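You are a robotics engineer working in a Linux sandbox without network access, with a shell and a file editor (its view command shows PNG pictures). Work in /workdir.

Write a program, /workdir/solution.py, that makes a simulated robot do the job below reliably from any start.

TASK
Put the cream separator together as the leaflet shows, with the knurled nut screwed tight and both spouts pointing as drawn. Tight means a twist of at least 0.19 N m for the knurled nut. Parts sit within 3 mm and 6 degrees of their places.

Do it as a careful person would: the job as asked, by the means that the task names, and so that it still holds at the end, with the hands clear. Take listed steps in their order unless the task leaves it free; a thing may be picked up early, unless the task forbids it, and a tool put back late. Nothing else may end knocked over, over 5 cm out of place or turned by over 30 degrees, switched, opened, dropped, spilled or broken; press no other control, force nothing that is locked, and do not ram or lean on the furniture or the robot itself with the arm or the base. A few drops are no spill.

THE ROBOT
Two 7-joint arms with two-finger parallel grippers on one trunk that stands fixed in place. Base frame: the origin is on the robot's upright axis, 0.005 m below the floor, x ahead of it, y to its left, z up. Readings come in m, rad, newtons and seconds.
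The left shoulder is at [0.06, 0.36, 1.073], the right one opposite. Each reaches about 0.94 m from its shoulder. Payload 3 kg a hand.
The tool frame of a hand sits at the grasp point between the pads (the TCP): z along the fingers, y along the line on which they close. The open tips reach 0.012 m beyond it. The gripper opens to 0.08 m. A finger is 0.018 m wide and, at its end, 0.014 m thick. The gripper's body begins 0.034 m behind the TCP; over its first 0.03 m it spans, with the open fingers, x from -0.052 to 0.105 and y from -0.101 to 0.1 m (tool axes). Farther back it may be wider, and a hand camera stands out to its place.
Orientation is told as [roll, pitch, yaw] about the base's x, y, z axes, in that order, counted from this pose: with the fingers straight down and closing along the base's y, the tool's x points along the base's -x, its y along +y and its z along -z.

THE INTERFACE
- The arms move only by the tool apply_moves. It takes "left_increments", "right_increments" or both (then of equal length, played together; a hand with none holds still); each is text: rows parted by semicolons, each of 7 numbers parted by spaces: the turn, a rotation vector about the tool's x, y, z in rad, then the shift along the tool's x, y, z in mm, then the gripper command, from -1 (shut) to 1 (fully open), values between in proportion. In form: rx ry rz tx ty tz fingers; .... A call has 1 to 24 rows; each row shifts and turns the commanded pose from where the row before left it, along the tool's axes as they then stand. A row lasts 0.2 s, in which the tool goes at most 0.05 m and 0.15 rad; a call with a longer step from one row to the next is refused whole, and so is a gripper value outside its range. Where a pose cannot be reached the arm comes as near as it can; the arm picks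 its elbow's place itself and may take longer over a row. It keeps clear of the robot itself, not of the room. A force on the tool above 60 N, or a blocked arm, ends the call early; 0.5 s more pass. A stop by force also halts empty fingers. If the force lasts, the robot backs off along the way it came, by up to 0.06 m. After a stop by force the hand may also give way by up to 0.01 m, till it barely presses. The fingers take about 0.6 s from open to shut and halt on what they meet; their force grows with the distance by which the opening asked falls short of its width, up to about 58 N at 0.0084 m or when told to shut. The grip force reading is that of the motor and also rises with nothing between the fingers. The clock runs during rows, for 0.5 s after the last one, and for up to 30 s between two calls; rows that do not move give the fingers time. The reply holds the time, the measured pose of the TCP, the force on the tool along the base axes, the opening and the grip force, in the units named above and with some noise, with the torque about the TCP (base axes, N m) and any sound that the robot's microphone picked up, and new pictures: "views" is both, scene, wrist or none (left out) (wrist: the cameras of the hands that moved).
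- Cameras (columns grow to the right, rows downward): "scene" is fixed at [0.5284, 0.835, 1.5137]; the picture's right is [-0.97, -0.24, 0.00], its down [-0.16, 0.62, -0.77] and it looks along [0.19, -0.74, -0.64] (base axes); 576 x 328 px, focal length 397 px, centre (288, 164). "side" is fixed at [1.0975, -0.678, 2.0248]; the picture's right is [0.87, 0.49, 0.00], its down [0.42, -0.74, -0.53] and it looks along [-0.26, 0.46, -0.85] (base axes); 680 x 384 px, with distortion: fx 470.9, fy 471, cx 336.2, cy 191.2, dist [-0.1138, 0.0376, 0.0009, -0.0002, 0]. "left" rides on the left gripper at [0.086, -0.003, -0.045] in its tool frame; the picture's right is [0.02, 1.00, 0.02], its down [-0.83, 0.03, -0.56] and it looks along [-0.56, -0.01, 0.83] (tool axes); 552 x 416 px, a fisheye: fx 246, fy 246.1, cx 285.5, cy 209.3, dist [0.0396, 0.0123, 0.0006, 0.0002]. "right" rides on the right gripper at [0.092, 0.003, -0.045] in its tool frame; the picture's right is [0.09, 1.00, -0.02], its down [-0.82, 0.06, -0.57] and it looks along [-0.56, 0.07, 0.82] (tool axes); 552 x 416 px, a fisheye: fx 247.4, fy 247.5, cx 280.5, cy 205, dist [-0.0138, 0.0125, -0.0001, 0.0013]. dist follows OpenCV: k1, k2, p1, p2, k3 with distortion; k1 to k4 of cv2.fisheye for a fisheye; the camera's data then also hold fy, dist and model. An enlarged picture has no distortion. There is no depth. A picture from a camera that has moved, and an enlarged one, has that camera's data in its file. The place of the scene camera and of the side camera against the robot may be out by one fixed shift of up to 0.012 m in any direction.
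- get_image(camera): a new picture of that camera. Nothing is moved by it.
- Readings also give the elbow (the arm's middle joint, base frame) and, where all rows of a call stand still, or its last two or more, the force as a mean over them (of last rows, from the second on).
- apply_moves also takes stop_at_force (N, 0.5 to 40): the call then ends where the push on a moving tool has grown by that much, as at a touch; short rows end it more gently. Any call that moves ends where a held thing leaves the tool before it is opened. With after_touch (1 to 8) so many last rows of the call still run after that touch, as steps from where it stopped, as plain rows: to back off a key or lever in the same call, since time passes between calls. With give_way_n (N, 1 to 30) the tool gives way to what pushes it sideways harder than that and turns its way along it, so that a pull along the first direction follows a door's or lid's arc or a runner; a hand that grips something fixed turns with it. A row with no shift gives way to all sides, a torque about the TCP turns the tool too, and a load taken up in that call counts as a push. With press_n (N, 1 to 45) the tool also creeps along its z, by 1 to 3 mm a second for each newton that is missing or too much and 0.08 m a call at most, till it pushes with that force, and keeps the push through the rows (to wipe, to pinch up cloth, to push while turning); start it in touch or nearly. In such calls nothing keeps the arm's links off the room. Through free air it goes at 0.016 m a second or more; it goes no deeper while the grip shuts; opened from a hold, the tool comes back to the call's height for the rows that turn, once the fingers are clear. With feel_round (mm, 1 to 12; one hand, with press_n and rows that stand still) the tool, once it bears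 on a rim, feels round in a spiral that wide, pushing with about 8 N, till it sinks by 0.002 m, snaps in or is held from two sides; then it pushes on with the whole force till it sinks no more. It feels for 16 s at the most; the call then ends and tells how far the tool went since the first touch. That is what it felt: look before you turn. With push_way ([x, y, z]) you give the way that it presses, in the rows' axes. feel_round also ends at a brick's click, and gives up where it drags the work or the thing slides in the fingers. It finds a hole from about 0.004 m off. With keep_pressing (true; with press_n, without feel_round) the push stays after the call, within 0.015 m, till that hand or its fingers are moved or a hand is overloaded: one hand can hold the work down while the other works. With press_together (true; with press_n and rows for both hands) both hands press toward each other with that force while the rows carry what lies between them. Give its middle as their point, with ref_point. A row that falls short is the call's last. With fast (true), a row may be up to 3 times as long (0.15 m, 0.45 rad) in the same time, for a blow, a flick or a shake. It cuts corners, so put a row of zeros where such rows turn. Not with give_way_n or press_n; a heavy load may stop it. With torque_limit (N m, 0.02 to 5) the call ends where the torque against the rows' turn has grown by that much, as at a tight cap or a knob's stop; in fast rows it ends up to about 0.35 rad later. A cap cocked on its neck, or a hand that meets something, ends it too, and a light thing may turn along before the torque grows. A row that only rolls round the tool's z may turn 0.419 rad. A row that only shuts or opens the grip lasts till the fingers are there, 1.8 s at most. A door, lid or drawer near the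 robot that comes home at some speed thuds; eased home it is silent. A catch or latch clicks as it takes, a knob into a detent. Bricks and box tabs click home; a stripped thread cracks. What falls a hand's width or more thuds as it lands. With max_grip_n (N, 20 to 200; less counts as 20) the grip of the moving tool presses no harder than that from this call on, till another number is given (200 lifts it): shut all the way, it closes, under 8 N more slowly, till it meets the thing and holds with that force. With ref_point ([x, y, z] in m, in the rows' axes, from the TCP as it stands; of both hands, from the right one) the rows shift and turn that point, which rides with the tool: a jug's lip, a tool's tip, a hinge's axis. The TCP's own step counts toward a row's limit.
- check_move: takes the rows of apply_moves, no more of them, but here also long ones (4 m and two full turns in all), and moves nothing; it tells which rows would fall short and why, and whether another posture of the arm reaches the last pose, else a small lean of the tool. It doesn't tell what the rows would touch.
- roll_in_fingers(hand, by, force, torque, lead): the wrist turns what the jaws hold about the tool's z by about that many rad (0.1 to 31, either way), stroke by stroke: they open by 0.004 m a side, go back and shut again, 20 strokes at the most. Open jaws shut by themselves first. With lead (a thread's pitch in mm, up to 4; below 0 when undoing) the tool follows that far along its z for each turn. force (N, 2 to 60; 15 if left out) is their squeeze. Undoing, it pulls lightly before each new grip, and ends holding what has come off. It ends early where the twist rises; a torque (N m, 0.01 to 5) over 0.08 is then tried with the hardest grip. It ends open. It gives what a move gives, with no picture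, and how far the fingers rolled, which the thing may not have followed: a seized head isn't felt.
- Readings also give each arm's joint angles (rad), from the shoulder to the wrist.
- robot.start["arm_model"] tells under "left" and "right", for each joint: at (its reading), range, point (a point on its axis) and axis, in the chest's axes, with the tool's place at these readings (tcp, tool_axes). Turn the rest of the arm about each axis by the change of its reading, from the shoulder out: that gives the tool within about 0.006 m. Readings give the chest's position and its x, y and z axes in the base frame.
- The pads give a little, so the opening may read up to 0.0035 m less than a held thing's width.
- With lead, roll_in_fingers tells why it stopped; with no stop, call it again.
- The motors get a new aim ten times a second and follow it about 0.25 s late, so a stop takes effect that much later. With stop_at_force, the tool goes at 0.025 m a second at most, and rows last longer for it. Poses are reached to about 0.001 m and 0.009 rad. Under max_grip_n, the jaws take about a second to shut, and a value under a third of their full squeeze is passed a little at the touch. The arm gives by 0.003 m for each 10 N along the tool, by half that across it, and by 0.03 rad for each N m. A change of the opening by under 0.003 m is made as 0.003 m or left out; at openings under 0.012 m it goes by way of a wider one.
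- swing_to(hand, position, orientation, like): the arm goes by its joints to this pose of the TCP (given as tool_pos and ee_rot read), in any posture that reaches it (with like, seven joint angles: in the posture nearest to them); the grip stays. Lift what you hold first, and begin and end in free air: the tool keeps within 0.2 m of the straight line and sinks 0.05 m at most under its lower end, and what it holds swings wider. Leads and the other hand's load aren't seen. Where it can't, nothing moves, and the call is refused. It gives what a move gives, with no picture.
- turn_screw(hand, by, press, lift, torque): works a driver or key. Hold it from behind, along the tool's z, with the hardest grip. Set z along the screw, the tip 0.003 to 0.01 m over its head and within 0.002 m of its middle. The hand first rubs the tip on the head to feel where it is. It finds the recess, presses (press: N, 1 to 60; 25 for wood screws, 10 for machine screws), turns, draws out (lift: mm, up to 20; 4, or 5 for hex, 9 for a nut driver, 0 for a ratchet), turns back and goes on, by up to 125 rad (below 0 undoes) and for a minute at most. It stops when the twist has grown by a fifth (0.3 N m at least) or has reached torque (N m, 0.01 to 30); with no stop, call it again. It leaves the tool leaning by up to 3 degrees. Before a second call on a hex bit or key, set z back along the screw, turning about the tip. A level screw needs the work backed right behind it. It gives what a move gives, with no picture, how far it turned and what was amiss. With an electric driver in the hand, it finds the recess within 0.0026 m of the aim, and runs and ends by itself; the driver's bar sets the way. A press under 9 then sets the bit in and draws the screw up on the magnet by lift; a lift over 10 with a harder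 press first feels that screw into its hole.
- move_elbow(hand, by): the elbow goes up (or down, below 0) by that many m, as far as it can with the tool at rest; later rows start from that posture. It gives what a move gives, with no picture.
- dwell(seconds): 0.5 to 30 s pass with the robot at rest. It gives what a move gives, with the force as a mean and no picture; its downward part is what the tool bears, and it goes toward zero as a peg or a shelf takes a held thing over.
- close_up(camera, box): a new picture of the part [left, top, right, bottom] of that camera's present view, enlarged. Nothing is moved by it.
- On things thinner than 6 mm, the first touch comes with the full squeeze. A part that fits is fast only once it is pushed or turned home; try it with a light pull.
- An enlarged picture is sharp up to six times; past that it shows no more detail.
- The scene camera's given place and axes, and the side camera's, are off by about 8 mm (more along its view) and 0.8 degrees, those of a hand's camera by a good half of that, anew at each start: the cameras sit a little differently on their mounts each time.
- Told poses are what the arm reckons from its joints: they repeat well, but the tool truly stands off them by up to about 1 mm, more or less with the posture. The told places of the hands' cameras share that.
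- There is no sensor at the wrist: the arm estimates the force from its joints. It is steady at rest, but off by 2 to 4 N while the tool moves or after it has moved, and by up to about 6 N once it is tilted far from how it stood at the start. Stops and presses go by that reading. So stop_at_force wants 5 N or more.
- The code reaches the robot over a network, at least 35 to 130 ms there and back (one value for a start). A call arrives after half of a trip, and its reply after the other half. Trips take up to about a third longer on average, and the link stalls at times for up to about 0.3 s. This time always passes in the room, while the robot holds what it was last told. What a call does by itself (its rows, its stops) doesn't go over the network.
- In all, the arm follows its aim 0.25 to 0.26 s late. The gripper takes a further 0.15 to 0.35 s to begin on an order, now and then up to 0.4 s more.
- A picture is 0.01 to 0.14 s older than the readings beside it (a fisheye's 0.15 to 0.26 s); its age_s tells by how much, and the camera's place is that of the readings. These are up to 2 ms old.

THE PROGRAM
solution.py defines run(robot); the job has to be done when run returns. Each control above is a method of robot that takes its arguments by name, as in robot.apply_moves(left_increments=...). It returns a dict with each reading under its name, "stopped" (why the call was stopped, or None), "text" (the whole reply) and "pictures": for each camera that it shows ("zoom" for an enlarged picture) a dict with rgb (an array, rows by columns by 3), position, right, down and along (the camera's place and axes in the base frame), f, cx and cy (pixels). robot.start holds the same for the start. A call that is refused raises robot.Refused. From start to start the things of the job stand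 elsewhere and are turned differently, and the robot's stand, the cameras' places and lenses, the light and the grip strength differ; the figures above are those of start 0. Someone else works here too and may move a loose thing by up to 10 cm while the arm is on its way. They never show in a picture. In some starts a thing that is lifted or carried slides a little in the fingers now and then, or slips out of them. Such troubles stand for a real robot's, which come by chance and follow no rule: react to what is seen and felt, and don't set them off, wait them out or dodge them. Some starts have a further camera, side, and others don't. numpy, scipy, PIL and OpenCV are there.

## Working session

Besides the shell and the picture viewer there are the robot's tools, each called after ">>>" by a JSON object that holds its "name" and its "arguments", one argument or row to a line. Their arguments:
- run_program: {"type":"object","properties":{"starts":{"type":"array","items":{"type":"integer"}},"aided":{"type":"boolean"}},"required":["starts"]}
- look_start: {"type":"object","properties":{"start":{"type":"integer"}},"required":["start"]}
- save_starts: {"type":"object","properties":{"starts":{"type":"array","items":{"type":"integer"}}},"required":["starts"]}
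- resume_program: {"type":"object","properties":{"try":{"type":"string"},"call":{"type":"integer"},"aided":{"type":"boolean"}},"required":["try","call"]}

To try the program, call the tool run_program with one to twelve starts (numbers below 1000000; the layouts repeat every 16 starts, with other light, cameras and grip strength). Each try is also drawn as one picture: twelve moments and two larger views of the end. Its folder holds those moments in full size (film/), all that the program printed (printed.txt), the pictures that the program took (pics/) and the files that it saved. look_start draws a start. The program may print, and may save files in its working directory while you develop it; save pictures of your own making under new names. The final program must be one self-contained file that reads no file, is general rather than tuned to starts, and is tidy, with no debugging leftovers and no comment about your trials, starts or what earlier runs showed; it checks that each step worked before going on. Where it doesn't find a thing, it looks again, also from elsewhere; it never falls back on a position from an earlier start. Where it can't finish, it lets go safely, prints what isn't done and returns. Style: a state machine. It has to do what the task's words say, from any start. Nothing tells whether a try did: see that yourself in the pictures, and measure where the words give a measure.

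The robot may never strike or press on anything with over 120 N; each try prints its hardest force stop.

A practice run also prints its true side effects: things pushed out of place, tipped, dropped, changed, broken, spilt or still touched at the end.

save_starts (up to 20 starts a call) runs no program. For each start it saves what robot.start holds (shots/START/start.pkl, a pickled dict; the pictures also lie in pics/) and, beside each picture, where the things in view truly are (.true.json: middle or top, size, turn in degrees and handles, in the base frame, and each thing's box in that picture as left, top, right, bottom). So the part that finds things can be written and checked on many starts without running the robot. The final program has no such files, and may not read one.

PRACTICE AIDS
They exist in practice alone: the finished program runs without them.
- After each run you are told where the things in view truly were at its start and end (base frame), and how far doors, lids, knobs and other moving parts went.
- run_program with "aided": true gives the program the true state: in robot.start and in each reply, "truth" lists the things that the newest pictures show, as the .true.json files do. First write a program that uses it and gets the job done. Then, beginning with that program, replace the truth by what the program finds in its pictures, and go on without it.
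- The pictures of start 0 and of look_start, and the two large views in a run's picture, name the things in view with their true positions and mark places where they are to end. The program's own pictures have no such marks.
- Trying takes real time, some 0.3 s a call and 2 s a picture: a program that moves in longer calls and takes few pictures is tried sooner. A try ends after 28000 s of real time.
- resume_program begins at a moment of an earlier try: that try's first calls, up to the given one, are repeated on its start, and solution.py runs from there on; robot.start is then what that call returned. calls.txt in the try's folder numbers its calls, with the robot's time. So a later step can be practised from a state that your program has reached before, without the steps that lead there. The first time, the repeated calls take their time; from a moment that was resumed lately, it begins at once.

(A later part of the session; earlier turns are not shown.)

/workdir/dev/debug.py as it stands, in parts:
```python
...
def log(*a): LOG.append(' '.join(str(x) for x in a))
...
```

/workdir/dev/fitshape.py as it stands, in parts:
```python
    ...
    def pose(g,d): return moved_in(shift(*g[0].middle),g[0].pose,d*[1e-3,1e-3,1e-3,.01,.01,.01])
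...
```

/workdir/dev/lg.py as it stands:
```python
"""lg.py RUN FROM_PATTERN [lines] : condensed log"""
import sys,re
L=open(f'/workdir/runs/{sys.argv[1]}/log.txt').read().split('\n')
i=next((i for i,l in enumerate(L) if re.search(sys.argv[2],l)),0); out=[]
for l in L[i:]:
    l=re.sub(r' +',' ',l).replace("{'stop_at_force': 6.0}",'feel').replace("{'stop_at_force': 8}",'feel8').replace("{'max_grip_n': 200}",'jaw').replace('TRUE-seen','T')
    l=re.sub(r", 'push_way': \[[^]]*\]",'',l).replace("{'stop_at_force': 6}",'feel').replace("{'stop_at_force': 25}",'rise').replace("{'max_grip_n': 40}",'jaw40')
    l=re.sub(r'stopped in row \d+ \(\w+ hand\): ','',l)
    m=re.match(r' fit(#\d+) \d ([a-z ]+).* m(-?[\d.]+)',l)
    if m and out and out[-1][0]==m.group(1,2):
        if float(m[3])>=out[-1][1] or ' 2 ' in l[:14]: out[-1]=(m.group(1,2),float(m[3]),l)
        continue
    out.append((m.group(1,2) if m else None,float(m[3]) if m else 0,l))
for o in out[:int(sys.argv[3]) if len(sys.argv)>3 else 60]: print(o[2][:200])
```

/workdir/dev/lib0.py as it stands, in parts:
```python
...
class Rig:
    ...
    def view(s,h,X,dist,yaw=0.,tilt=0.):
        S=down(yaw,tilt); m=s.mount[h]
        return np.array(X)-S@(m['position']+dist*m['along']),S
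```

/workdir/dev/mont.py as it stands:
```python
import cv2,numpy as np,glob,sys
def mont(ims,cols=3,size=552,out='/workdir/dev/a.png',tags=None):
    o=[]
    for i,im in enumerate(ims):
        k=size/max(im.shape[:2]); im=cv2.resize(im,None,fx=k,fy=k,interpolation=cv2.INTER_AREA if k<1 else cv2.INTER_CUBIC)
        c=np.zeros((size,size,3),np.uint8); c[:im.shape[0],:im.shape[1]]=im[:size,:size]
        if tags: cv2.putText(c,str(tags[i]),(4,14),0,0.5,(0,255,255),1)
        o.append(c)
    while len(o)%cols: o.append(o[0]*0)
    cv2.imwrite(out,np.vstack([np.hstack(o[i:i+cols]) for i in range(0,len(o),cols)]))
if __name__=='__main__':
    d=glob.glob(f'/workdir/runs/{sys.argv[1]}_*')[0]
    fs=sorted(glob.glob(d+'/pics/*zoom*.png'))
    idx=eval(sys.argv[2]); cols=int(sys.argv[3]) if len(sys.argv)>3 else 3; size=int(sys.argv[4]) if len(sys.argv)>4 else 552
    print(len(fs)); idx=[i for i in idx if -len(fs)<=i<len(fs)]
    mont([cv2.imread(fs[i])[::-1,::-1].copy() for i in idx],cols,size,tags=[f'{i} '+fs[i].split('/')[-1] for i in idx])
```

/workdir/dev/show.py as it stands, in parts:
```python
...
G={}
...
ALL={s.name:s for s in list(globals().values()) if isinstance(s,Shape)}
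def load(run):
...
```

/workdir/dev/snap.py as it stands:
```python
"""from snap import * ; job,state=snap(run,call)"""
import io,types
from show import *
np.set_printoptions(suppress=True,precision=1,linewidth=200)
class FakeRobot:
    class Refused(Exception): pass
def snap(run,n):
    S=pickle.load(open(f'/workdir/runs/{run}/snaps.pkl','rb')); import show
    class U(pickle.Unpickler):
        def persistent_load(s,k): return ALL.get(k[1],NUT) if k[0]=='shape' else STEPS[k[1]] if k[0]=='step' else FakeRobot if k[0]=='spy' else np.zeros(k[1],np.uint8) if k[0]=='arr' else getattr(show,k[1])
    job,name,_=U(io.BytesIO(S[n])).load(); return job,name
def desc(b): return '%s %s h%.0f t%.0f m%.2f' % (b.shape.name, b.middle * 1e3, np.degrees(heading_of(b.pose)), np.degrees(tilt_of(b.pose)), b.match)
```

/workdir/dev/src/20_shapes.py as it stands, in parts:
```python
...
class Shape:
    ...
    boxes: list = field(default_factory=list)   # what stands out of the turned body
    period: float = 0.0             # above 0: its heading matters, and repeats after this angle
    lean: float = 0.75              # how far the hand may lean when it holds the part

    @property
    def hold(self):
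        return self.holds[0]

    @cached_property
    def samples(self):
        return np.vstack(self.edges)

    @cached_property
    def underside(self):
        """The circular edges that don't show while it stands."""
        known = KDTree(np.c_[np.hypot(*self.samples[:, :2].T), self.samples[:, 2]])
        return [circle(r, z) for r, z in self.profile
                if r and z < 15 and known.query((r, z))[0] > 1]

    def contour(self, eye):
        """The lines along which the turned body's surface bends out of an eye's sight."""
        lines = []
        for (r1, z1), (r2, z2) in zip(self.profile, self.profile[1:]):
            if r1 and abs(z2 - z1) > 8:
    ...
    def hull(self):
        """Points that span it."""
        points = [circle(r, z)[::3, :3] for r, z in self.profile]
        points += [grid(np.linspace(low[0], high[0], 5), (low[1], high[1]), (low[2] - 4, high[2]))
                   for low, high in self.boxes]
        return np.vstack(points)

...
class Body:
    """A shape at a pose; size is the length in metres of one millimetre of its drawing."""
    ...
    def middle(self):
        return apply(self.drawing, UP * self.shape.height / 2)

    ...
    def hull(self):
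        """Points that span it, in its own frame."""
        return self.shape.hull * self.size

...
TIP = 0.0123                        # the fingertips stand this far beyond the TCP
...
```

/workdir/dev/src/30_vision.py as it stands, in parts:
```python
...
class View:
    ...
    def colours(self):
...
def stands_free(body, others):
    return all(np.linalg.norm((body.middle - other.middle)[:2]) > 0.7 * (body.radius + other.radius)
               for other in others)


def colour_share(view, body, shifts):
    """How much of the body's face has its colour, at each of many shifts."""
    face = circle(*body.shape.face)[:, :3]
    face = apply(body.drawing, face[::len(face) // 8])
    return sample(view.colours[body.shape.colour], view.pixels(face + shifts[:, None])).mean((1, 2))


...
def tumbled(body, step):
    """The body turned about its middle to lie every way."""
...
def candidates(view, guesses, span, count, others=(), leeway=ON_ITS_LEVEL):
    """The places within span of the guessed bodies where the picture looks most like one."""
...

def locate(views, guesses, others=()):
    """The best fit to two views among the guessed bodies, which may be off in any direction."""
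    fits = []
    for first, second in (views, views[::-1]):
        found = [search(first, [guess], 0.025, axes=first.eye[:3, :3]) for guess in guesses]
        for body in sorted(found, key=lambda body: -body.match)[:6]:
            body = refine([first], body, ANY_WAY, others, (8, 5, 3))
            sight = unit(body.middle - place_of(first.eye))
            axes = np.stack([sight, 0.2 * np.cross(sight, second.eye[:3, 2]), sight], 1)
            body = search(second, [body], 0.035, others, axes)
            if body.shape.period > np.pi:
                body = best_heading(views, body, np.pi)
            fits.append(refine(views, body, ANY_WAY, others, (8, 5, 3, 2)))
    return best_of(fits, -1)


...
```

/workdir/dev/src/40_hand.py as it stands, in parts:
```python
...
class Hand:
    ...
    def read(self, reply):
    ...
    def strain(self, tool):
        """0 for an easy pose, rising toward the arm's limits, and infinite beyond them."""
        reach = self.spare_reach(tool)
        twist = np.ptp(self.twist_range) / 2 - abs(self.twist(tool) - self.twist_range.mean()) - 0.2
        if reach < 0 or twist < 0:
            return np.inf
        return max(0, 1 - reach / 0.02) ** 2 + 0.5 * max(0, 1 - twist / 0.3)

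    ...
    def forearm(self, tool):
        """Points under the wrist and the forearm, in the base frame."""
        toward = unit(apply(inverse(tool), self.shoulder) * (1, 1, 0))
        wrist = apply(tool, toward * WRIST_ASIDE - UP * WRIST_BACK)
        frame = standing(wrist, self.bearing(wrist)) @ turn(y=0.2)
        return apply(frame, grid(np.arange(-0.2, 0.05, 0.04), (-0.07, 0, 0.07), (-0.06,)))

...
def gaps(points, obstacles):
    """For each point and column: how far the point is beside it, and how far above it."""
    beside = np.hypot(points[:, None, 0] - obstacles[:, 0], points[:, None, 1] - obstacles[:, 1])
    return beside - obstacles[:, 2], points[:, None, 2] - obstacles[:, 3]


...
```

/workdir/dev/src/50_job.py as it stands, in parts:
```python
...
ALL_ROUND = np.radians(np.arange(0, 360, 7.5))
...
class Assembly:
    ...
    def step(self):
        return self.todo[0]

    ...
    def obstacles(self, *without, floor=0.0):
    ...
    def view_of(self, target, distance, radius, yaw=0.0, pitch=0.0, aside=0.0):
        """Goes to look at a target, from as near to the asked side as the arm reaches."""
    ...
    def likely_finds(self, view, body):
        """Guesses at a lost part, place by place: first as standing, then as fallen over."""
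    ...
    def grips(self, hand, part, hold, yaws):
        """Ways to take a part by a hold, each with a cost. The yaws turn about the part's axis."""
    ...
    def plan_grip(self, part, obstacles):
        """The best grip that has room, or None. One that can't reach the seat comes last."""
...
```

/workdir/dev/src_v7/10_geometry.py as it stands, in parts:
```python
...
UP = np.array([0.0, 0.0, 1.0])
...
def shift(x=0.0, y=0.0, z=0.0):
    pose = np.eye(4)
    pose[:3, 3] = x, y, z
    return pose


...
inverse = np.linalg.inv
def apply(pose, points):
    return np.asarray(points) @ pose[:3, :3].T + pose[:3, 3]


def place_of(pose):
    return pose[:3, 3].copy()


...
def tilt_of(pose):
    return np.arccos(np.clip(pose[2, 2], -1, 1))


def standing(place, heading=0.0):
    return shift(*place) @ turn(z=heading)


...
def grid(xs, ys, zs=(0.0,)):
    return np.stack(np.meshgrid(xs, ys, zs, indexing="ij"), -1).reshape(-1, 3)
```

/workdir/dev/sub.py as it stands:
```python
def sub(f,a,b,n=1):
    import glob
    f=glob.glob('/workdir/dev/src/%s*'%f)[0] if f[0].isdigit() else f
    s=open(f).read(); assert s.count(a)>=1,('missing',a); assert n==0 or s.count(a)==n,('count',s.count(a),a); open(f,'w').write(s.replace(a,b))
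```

```bash
cd /workdir/dev; python3 - <<'E'
from sub import sub
sub('20','(22.6, 0)','(22.3, 0)',2)
sub('20','(10.4, 13), (13.7, 13)','(10.4, 12.3), (14, 12.3)',2)
sub('20','(3.8, 9), (54.5, 9)','(3.8, 9.3), (54.8, 9.7)')
sub('20','(54.5, ','(54.8, ',0)
sub('30','''def stands_free(body, others):
    return all(np.linalg.norm((body.middle - other.middle)[:2]) > 0.7 * (body.radius + other.radius)
               for other in others)
''','''def stands_free(body, others, shifts=np.zeros((1, 3))):
    """At which of the shifts the body isn't in the very place of another one."""
    free = np.ones(len(shifts), bool)
    for other in others:
        offsets = body.middle + shifts - other.middle
        free &= np.hypot(offsets[:, 0], offsets[:, 1]) > 0.9 * max(body.radius, other.radius)
    return free
''')
sub('30','''        coloured = colour_share(view, guess, shifts) > 0.55
''','''        coloured = (colour_share(view, guess, shifts) > 0.55) & stands_free(guess, others, shifts)
''')
sub('50','''            found = [find for find in candidates(view, guesses, 0.2, 12, self.built, leeway)
                     if find.match > least and stands_free(find, self.loose + self.built)]
            for find in sorted(found, key=lambda find: -find.match)[:2]:
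                yield [find] + tumbled(find, 0.26) * (guesses is fallen)
''','''            found = candidates(view, guesses, 0.2, 12, self.built + self.loose, leeway)
            for find in sorted(found, key=lambda find: -find.match)[:2]:
                if find.match > least:
                    yield [find] + tumbled(find, 0.26) * (guesses is fallen)
''')
E
cat > t18.py <<'E'
# benchmark of the finder on recorded wide views
from snap import *
import time
from multiprocessing import Pool
def one(a):
    run,r,n,t=a; job,_=snap(run,n); sh=job.step.shape; v=view_of(r); job.loose=[b for b in job.loose if b is not job.part]
    o=place_of(v.eye); d=v.eye[:3,2]; spot=o+d*(job.table+0.02-o[2])/d[2]-UP*0.02; t0=time.time(); C=np.array(t['centre'])
    fs=[g[0] for g in job.likely_finds(v,Body(sh,standing(spot),job.size))]
    return '%s #%d %s t%s off %s: '%(run[-2:],r['n'],sh.name,t.get('tilt'),((C-spot)*1e3).round())+' '.join('%s%.2f/t%.0f'%('*' if np.linalg.norm(f.middle-C)<0.025+0.03*('spout' in sh.name) else '',f.match,np.degrees(tilt_of(f.pose))) for f in fs)+' %.0fs'%(time.time()-t0)
jobs=[];seen={}
for run in sys.argv[1:]:
    V=load(run); S=sorted(pickle.load(open(f'/workdir/runs/{run}/snaps.pkl','rb')))
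    for r in V:
        eye=r['tool']@r['mount']
        if r['state']=='look_for' and 'file' in r and (r['table']+0.02-eye[2,3])/eye[2,2]>0.41 and (r['table']+0.02-eye[2,3])/eye[2,2]<0.43:
            n=max(s for s in S if s<r['n']); job,_=snap(run,n); spot=place_of(eye)+0.42*eye[:3,2]
            for t in r['truth']:
                C=np.array(t.get('centre',(0,0,0)))
                if t['name']==job.step.shape.name and abs(C-spot).max()<0.17 and not any(np.linalg.norm(b.middle-C)<0.008 for b in job.loose+job.built if b is not job.part) and ((t.get('tilt') or 0)>3 or 'ring' in t['name']):
                    key=(run,t['name'],*np.round(C[:2]/0.02)); seen[key]=seen.get(key,0)+1
                    if seen[key]<=2: jobs.append((run,r,n,t))
print(len(jobs))
with Pool(2) as p:
    for l in p.map(one,jobs): print(' '.join(l.split()))
E
time OMP_NUM_THREADS=1 OPENBLAS_NUM_THREADS=1 python3 t18.py 054_start44 054_start45 054_start46 054_start48 047_start31
```

```text
21
44 #185 rubber ring tNone off [ -77. -133. 12.]: *0.60/t0 *0.81/t28 0.73/t73 3s
44 #199 rubber ring tNone off [ 31. -73. 12.]: *0.57/t0 0.75/t69 0.73/t68 4s
44 #518 cone disc t37 off [ -9. -10. 29.]: 0.72/t0 0.61/t119 0.56/t100 11s
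44 #677 bowl hood t111 off [-72. 58. 24.]: 0.43/t138 0.40/t81 16s
44 #765 bowl hood t111 off [-69. 58. 24.]: 0.40/t100 14s
44 #1308 tap plug t94 off [41. 17. 9.]: 0.48/t19 0.47/t19 19s
44 #1318 tap plug t94 off [ 89. -131. 9.]: *0.53/t90 0.48/t20 14s
45 #197 rubber ring tNone off [ -16. -118. 14.]: 0.65/t68 *0.62/t47 3s
45 #199 rubber ring tNone off [ 89. -54. 14.]: 0.58/t90 0.58/t90 4s
45 #707 cone disc t23 off [-9. -6. 26.]: *0.61/t38 0.50/t79 9s
45 #745 cone disc t180 off [-1. 1. 8.]: *0.81/t37 0.60/t101 7s
45 #759 cone disc t180 off [-122. 10. 8.]: *0.64/t0 *0.71/t179 0.66/t121 12s
45 #813 cone disc t17 off [ 4. -10. 24.]: 0.65/t0 *0.80/t18 0.79/t0 9s
45 #924 top disc t113 off [ -57. -160. 17.]: *0.61/t105 0.49/t59 6s
45 #954 top disc t113 off [-59. 140. 17.]: 0.44/t83 5s
45 #1401 cream spout t10 off [-32. 64. 26.]: *0.62/t0 *0.56/t178 *0.55/t161 10s
45 #1589 float chamber t180 off [-1. -1. 23.]: *0.71/t180 0.47/t158 21s
45 #1703 tap plug t98 off [66. 27. 12.]: 0.58/t0 0.55/t22 0.52/t20 19s
48 #398 cream spout t18 off [-11. 40. 45.]: *0.59/t19 *0.41/t160 12s
31 #125 rubber ring tNone off [ -20. -100. 3.]: *0.80/t0 *0.87/t5 3s
31 #133 rubber ring tNone off [-0. 0. 3.]: *0.80/t0 *0.84/t3 0.63/t92 4s
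real	1m57.013s
user	3m23.395s
sys	0m1.782s
```

```bash
cd /workdir/dev; python3 - <<'E'
from sub import sub
import re
sub('30','''def locate(views, guesses, others=()):''','''def new_things(view, before, body, known):
    """The places, on the body's level, where something of its colour has come into the picture."""
    corners = body.middle + grid((-0.1, 0.1), (-0.1, 0.1))
    then, now = (np.float32(picture.pixels(corners)) for picture in (before, view))
    old, new = (np.log(picture.picture["rgb"] + np.float32(12)) for picture in (before, view))
    old = cv2.warpPerspective(old, cv2.getPerspectiveTransform(then, now), new.shape[1::-1],
                              new.copy(), borderMode=cv2.BORDER_TRANSPARENT)
    change = cv2.GaussianBlur(new - old, (0, 0), 1.5)
    mask = np.uint8(abs(change - np.median(change)).max(2) > 0.15) * np.uint8(view.colours[body.shape.colour])
    for other in known:
        covered = cv2.convexHull(np.int32(view.pixels(apply(other.pose, 1.05 * other.hull))))
        cv2.fillConvexPoly(mask, covered, 0)
    mask = cv2.morphologyEx(mask, cv2.MORPH_OPEN, np.ones((3, 3)))
    count, blobs = cv2.connectedComponents(cv2.dilate(mask, np.ones((9, 9))))
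    to_level = cv2.getPerspectiveTransform(now, np.float32(corners[:, :2]))
    places = []
    for blob in range(1, count):
        pixels = np.float32(np.argwhere(blobs * mask == blob)[:, ::-1])
        centre, radius = cv2.minEnclosingCircle(cv2.perspectiveTransform(pixels[None], to_level))
        if 0.45 < radius / body.extent < 2.2:
            places.append(np.array([*centre, body.middle[2]]))
    return places


def locate(views, guesses, others=()):''')
E
cat > t19.py <<'E'
from snap import *
import show
ims=[]
for run in sys.argv[1:]:
    V=load(run); S=sorted(pickle.load(open(f'/workdir/runs/{run}/snaps.pkl','rb'))); ref={}; done=set()
    for r in V:
        eye=r['tool']@r['mount']; d=(r['table']+0.03-eye[2,3])/eye[2,2]
        if r['state']=='survey' and 'file' in r and abs(d-0.48)<0.01:
            spot=place_of(eye)+d*eye[:3,2]; key=tuple(np.round(spot[:2]/0.13))
            if key not in ref: ref[key]=view_of(r); continue
            job,_=snap(run,min(s for s in S if s>r['n'])) if S[-1]>r['n'] else snap(run,S[-1]); j0,_=snap(run,max(s for s in S if s<r['n'])); v=view_of(r)
            known=job.built+[b for b in job.loose if tilt_of(b.pose)<0.1]
            for t in r['truth']:
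                if t['name'] not in ALL: continue
                C=np.array(t['centre']); k=(key,t['name'],*np.round(C[:2]/0.01))
                if k in done or abs(C-spot).max()>0.19 or C[2]>job.table+0.06 or not((t.get('tilt') or 0)>3 or 'ring' in t['name'] and C[2]<job.table+0.015): continue
                done.add(k); sh=ALL[t['name']]; b=Body(sh,standing(spot-UP*(0.01+sh.height*job.size/2)),job.size)
                P=new_things(v,ref[key],b,known)
                print(run[-2:],r['n'],t['name'],t.get('tilt'),((C-spot)*1e3).round()[:2],'dist',sorted(round(np.linalg.norm((p-C)[:2])*1e3) for p in P))
E
python3 t19.py 054_start44 054_start45 054_start46
```

```text
44 245 rubber ring None [ 31. -51.] dist [74]
44 797 bowl hood 111 [189.  77.] dist [12, 311, 368, 405]
44 799 bowl hood 111 [-69.  78.] dist [12, 72, 301, 320, 321, 349, 357, 376, 397, 407, 411, 442, 487]
44 812 cone disc 37 [-43.  54.] dist [9, 63, 80, 86, 89, 94, 98, 102, 126, 136, 151, 153, 165, 330]
44 1395 bowl hood 111 [ 29. 167.] dist [14, 262, 336, 358]
44 1397 bowl hood 111 [  29. -133.] dist [9, 152, 293, 358, 406, 470]
44 1402 tap plug 94 [  87. -112.] dist []
44 1404 tap plug 94 [-173. -111.] dist [5]
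44 1406 tap plug 94 [-172.  189.] dist [71]
44 1408 tap plug 94 [ 89. 190.] dist []
45 262 rubber ring None [ 88. -37.] dist [2, 115]
45 264 rubber ring None [-173.  -36.] dist [6, 90]
45 980 rubber ring None [ 85. -35.] dist [148]
45 980 cone disc 17 [  -5. -168.] dist [26, 52, 53, 66, 122, 124, 297]
45 982 rubber ring None [-177.  -34.] dist [13, 100, 149]
45 982 top disc 113 [ -60. -140.] dist [9, 132, 146]
45 984 top disc 113 [-58. 161.] dist [7, 140]
45 986 cone disc 17 [ -4. 133.] dist [59, 65, 114, 236]
45 1431 top disc 113 [ -52. -125.] dist [4]
45 1433 top disc 113 [-52. 176.] dist [7, 147]
45 1514 float chamber 180 [ 61. -21.] dist [73, 297, 300, 328, 376, 381]
```

```bash
cd /workdir/dev; python3 - <<'E'
from sub import sub
sub('30','''    old, new = (np.log(picture.picture["rgb"] + np.float32(12)) for picture in (before, view))
    old = cv2.warpPerspective(old, cv2.getPerspectiveTransform(then, now), new.shape[1::-1],
                              new.copy(), borderMode=cv2.BORDER_TRANSPARENT)
    change = cv2.GaussianBlur(new - old, (0, 0), 1.5)
    mask = np.uint8(abs(change - np.median(change)).max(2) > 0.15) * np.uint8(view.colours[body.shape.colour])
''','''    new, slack = view.tones, np.ones((7, 7))
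    old = cv2.warpPerspective(before.tones, cv2.getPerspectiveTransform(then, now), new.shape[1::-1],
                              new.copy(), borderMode=cv2.BORDER_TRANSPARENT)
    old += np.median(new - old)
    change = np.maximum(new - cv2.dilate(old, slack), cv2.erode(old, slack) - new).max(2)
    mask = np.uint8((change > 0.12) * view.colours[body.shape.colour])
''')
sub('30','''    @cached_property
    def colours(self):
        image = cv2.GaussianBlur(self.picture["rgb"].astype(np.float32), (0, 0), 1.0)
        red, green, blue = np.log(image + 6).transpose(2, 0, 1)
''','''    @cached_property
    def tones(self):
        return np.log(cv2.GaussianBlur(self.picture["rgb"].astype(np.float32), (0, 0), 1.0) + 6)

    @cached_property
    def colours(self):
        red, green, blue = self.tones.transpose(2, 0, 1)
''')
sub('30',"cv2.dilate(mask, np.ones((9, 9)))","cv2.dilate(mask, slack, iterations=2)")
s=open('t19.py').read()
s=s.replace("                P=new_things","                M=[]; cc=cv2.morphologyEx; cv2.morphologyEx=lambda *a:(M.append(cc(*a)),M[-1])[1]\n                P=new_things").replace("                print(run","""                cv2.morphologyEx=cc
                if (r['n'],t['name'][:4]) in ((245,'rubb'),(799,'bowl'),(812,'cone'),(1402,'tap '),(980,'cone'),(1514,'floa')):
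                    im=v.picture['rgb'][...,::-1].copy(); cv2.drawContours(im,cv2.findContours(M[0],cv2.RETR_LIST,1)[0],-1,(255,0,255),1); ims.append(im[::-1,::-1].copy())
                print(run""")+"mont(ims,3,480)\n"
open('t19.py','w').write(s)
E
python3 t19.py 054_start44 054_start45
```

```text
44 245 rubber ring None [ 31. -51.] dist [5, 111, 152]
44 797 bowl hood 111 [189.  77.] dist [12, 351, 393]
44 799 bowl hood 111 [-69.  78.] dist [11, 72, 472]
44 812 cone disc 37 [-43.  54.] dist [9, 64, 84, 151, 165, 344, 385]
44 1395 bowl hood 111 [ 29. 167.] dist [15, 385]
44 1397 bowl hood 111 [  29. -133.] dist [10, 326, 370]
44 1402 tap plug 94 [  87. -112.] dist []
44 1404 tap plug 94 [-173. -111.] dist [5]
44 1406 tap plug 94 [-172.  189.] dist []
44 1408 tap plug 94 [ 89. 190.] dist []
45 262 rubber ring None [ 88. -37.] dist [6, 106, 121]
45 264 rubber ring None [-173.  -36.] dist [4, 100]
45 980 rubber ring None [ 85. -35.] dist [106, 148]
45 980 cone disc 17 [  -5. -168.] dist [5, 51, 54, 122, 124]
45 982 rubber ring None [-177.  -34.] dist [17, 96, 149]
45 982 top disc 113 [ -60. -140.] dist [9, 130, 150]
45 984 top disc 113 [-58. 161.] dist [7, 132]
45 986 cone disc 17 [ -4. 133.] dist [4, 47, 58, 114]
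45 1431 top disc 113 [ -52. -125.] dist [4]
45 1433 top disc 113 [-52. 176.] dist [7, 139]
45 1514 float chamber 180 [ 61. -21.] dist [26, 138, 374]
```

View /workdir/dev/a.png

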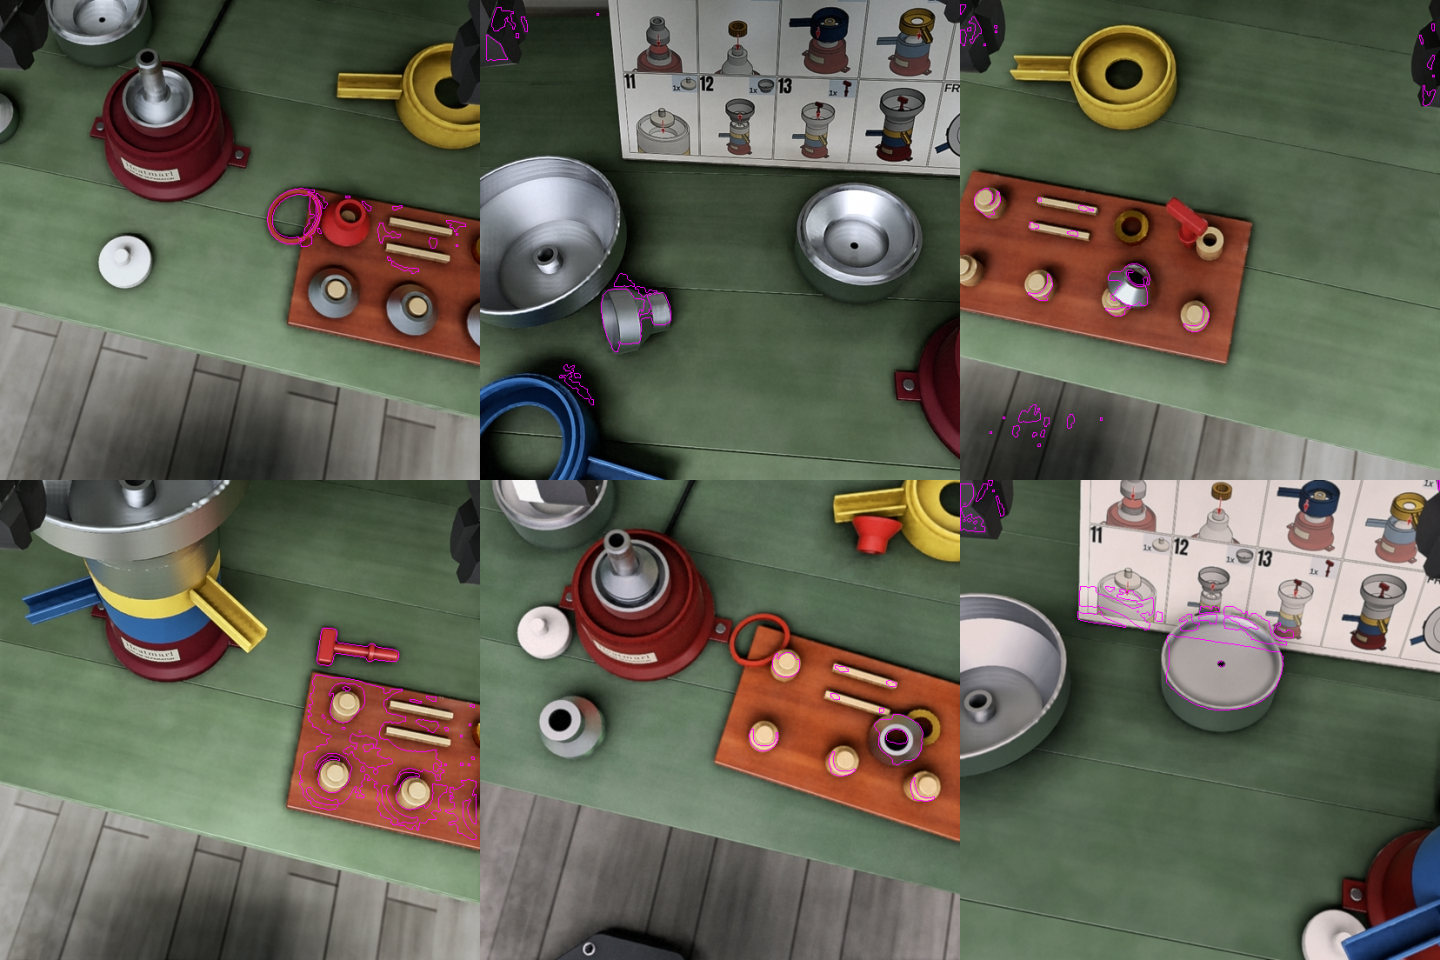

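```bash
cd /workdir/dev; python3 - <<'E'
from sub import sub
sub('30','''    new, slack = view.tones, np.ones((7, 7))
    old = cv2.warpPerspective(before.tones, cv2.getPerspectiveTransform(then, now), new.shape[1::-1],
''','''    stress_hue, slack = np.float32(2.5 * np.eye(3) - 0.5), np.ones((7, 7))
    old, new = before.tones @ stress_hue, view.tones @ stress_hue
    old = cv2.warpPerspective(old, cv2.getPerspectiveTransform(then, now), new.shape[1::-1],
''')
sub('30',"(change > 0.12)","(change > 0.3)")
E
python3 t19.py 054_start44 054_start45
cat > t20.py <<'E'
from snap import *
run,n=sys.argv[1],int(sys.argv[2]); job,_=snap(run,n); part=job.part if len(sys.argv)<4 else [b for b in job.loose if b.shape is job.step.shape][0]; print(_,desc(part), 'table %.0f'%(job.table*1e3))
ob=job.obstacles(part); tilt=tilt_of(part.pose)
yaws = np.arctan2(part.pose[2, 1], part.pose[2, 0]) + ALL_ROUND[abs(np.sin(ALL_ROUND)) < 0.2 / max(tilt,0.01)]
out=[]
for hand,hold in product(job.hands,part.shape.holds):
    if abs(hold.angle-tilt)<1.2:
        for c,g in job.grips(hand,part,hold,yaws):
            if g.tool[2,2]<-0.7 and hand.strain(g.tool)<9:
                P=np.vstack([apply(g.tool,np.minimum(hand.hull(g.opening),(1,1,TIP-0.008))),hand.forearm(g.tool)]); G=np.maximum(*gaps(P,ob)); i,j=np.unravel_index(G.argmin(),G.shape)
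                out.append((-G.min(),'%s a%.1f c%.1f st%.1f/%.1f room %.1f pt %s ob %s'%(hand.side,hold.angle,c,hand.strain(g.tool),hand.strain(shift(z=.12)@g.tool),G.min()*1e3,apply(inverse(g.tool),P[i])*1e3,ob[j]*1e3)))
print(len(out)); [print(o[1]) for o in sorted(out)[:3]]; print(job.plan_grip(part,ob) is not None)
E
python3 t20.py 054_start44 1326; python3 t20.py 054_start44 543 x; python3 t20.py 054_start47 $(grep -B1 -m1 "can't be reached" ../runs/054_start47/log.txt | head -1 | sed 's/@\([0-9]*\).*/\1/');  python3 lg.py 054_start45 "^@1711" 28 | cut -c1-150
```

```text
44 245 rubber ring None [ 31. -51.] dist [5]
44 797 bowl hood 111 [189.  77.] dist [12]
44 799 bowl hood 111 [-69.  78.] dist [11, 72, 508]
44 812 cone disc 37 [-43.  54.] dist [9, 65, 84, 165, 355]
44 1395 bowl hood 111 [ 29. 167.] dist [15, 337, 378, 391, 547]
44 1397 bowl hood 111 [  29. -133.] dist [10, 565]
44 1402 tap plug 94 [  87. -112.] dist [7, 61, 135, 136, 181]
44 1404 tap plug 94 [-173. -111.] dist [5]
44 1406 tap plug 94 [-172.  189.] dist []
44 1408 tap plug 94 [ 89. 190.] dist [72, 143, 192, 216]
45 262 rubber ring None [ 88. -37.] dist [6, 108]
45 264 rubber ring None [-173.  -36.] dist [4, 100]
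45 980 rubber ring None [ 85. -35.] dist [22, 96, 105, 148, 164]
45 980 cone disc 17 [  -5. -168.] dist [5, 50, 53, 122, 124]
45 982 rubber ring None [-177.  -34.] dist [14, 99, 149]
45 982 top disc 113 [ -60. -140.] dist [9, 132, 157]
45 984 top disc 113 [-58. 161.] dist [7, 133]
45 986 cone disc 17 [ -4. 133.] dist [4, 47, 58, 114]
45 1431 top disc 113 [ -52. -125.] dist [4, 136, 149]
45 1433 top disc 113 [-52. 176.] dist [7, 139]
45 1514 float chamber 180 [ 61. -21.] dist [23, 138]
choose tap plug [ 688.9 -283.3  756.8] h174 t94 m0.67 table 748
11
right a1.6 c0.4 st0.0/0.0 room 1.9 pt [ -60.    54.  -136.7] ob [ 637.1 -177.7   12.4  882.6]
right a1.6 c0.2 st0.0/0.0 room 1.6 pt [ 0.  27.1  4.3] ob [ 639.2 -288.3   24.8  757.8]
right a1.6 c0.2 st0.0/0.0 room 1.4 pt [ 9.  27.1  4.3] ob [ 639.2 -288.3   24.8  757.8]
False
choose cone disc [705.3 -91.4 838.2] h18 t0 m0.85 table 748
1281
left a0.0 c2.2 st0.1/0.0 room -0.1 pt [ 9.  30.9  4.3] ob [707.  -89.3  31.4 833.4]
right a0.0 c2.2 st0.0/0.0 room -0.1 pt [ 9.  30.9  4.3] ob [707.  -89.3  31.4 833.4]
left a0.0 c2.2 st0.1/0.0 room -0.1 pt [ -9.  -30.9   4.3] ob [707.  -89.3  31.4 833.4]
False
choose bowl bottom [1030.4  -83.2  784.7] h3 t0 m0.76 table 746
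0
False
@1711 t4315 r4338 choose tap plug right
 grip tap plug right yaw 45 lean 0.01 reach 0.149 room 0.005
@1711 t4315 r4338 approach tap plug right
 fit#1713 1 tap plug [ 671.3 -323. 764.7] h135.4 t98.1 m0.55 T [ 0. -0.1 0.1] yaw -45.0 tilt 98 z [0.743, 0.774]
 fit#1715 2 tap plug [ 671.1 -323.3 765.5] h135.3 t98.1 m0.52 T [ 0.3 0.2 -0.7] yaw -45.0 tilt 98 z [0.743, 0.774]
@1715 t4328 r4348 take tap plug right
 #1718 feel8 [ 701. -292.1 769.4] F [0.3, -0.9, 0.9] Tz -0.04 o 0.0261 0.0 touch
 #1719 feel8 [ 701.1 -292.2 769.4] F [-1.2, -1.4, 7.3] Tz -0.02 o 0.0263 0.0 
 #1720 jaw [ 701.3 -291.5 769.4] F [-0.5, 0.2, 6.4] Tz -0.13 o 0.0085 40.4 
 #1721 rise [ 701.4 -292.2 796.5] F [0.9, -0.5, -2.1] Tz -0.25 o 0.0085 40.3 
@1721 t4337 r4360 carry tap plug right
@1721 t4337 r4360 hand_over tap plug right
 fit#1723 1 tap plug [ 558.7 -28.9 1138.3] h179.7 t49.7 m0.71 T [0.1 0.4 0. ] yaw 0.0 tilt 49 z [1.13, 1.199]
 fit#1725 1 tap plug [ 558.6 -27.9 1137.4] h-179.8 t49.2 m0.62 T [ 0.2 -0.3 0.7] yaw 0.0 tilt 49 z [1.13, 1.199]
 #1726 {'stop_at_force': 12} [ 558.8 30.3 1189.4] F [0.1, 1.2, 0.8] Tz -0.21 o 0.0281 0.1 
 #1727 jaw [ 558.9 30.3 1189. ] F [0.2, 1.5, 0.8] Tz -0.22 o 0.0113 39.9 
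@1730 t4360 r4388 carry tap plug left
@1730 t4360 r4388 set_down tap plug left
 #1732 feel [641.2 119. 824.5] F [0.5, 0.6, 4.7] Tz -0.09 o 0.0113 39.8 
 #1733 jaw [641.2 119. 824.5] F [1.4, -0.1, -0.5] Tz -0.08 o 0.0283 0.0 
 #1734 rise [640.6 119.3 871.5] F [0.0, -0.2, -1.4] Tz -0.1 o 0.0283 0.2 
@1734 t4371 r4398 choose tap plug left
 grip tap plug right yaw -57 lean 0.00 reach 0.047 room 0.030
@1734 t4371 r4398 approach tap plug left
 #1737 {} [614.9 46.9 982.4] F [0.0, -0.3, -1.1] Tz -0.14 o 0.0284 0.1 right hand out of reach, approached as far as the arm can: row 2 (row 2: joint 
PRINT approach: the right arm was stopped on its way
@1737 t4382 r4406 recover tap plug right
 #1739 rise [ 616.3 43.7 1019.9] F [0.3, -2.2, -0.7] Tz -0.15 o 0.0284 0.0 right hand out of reach, approached as far as the arm can: row 9 (row 9: jo
```

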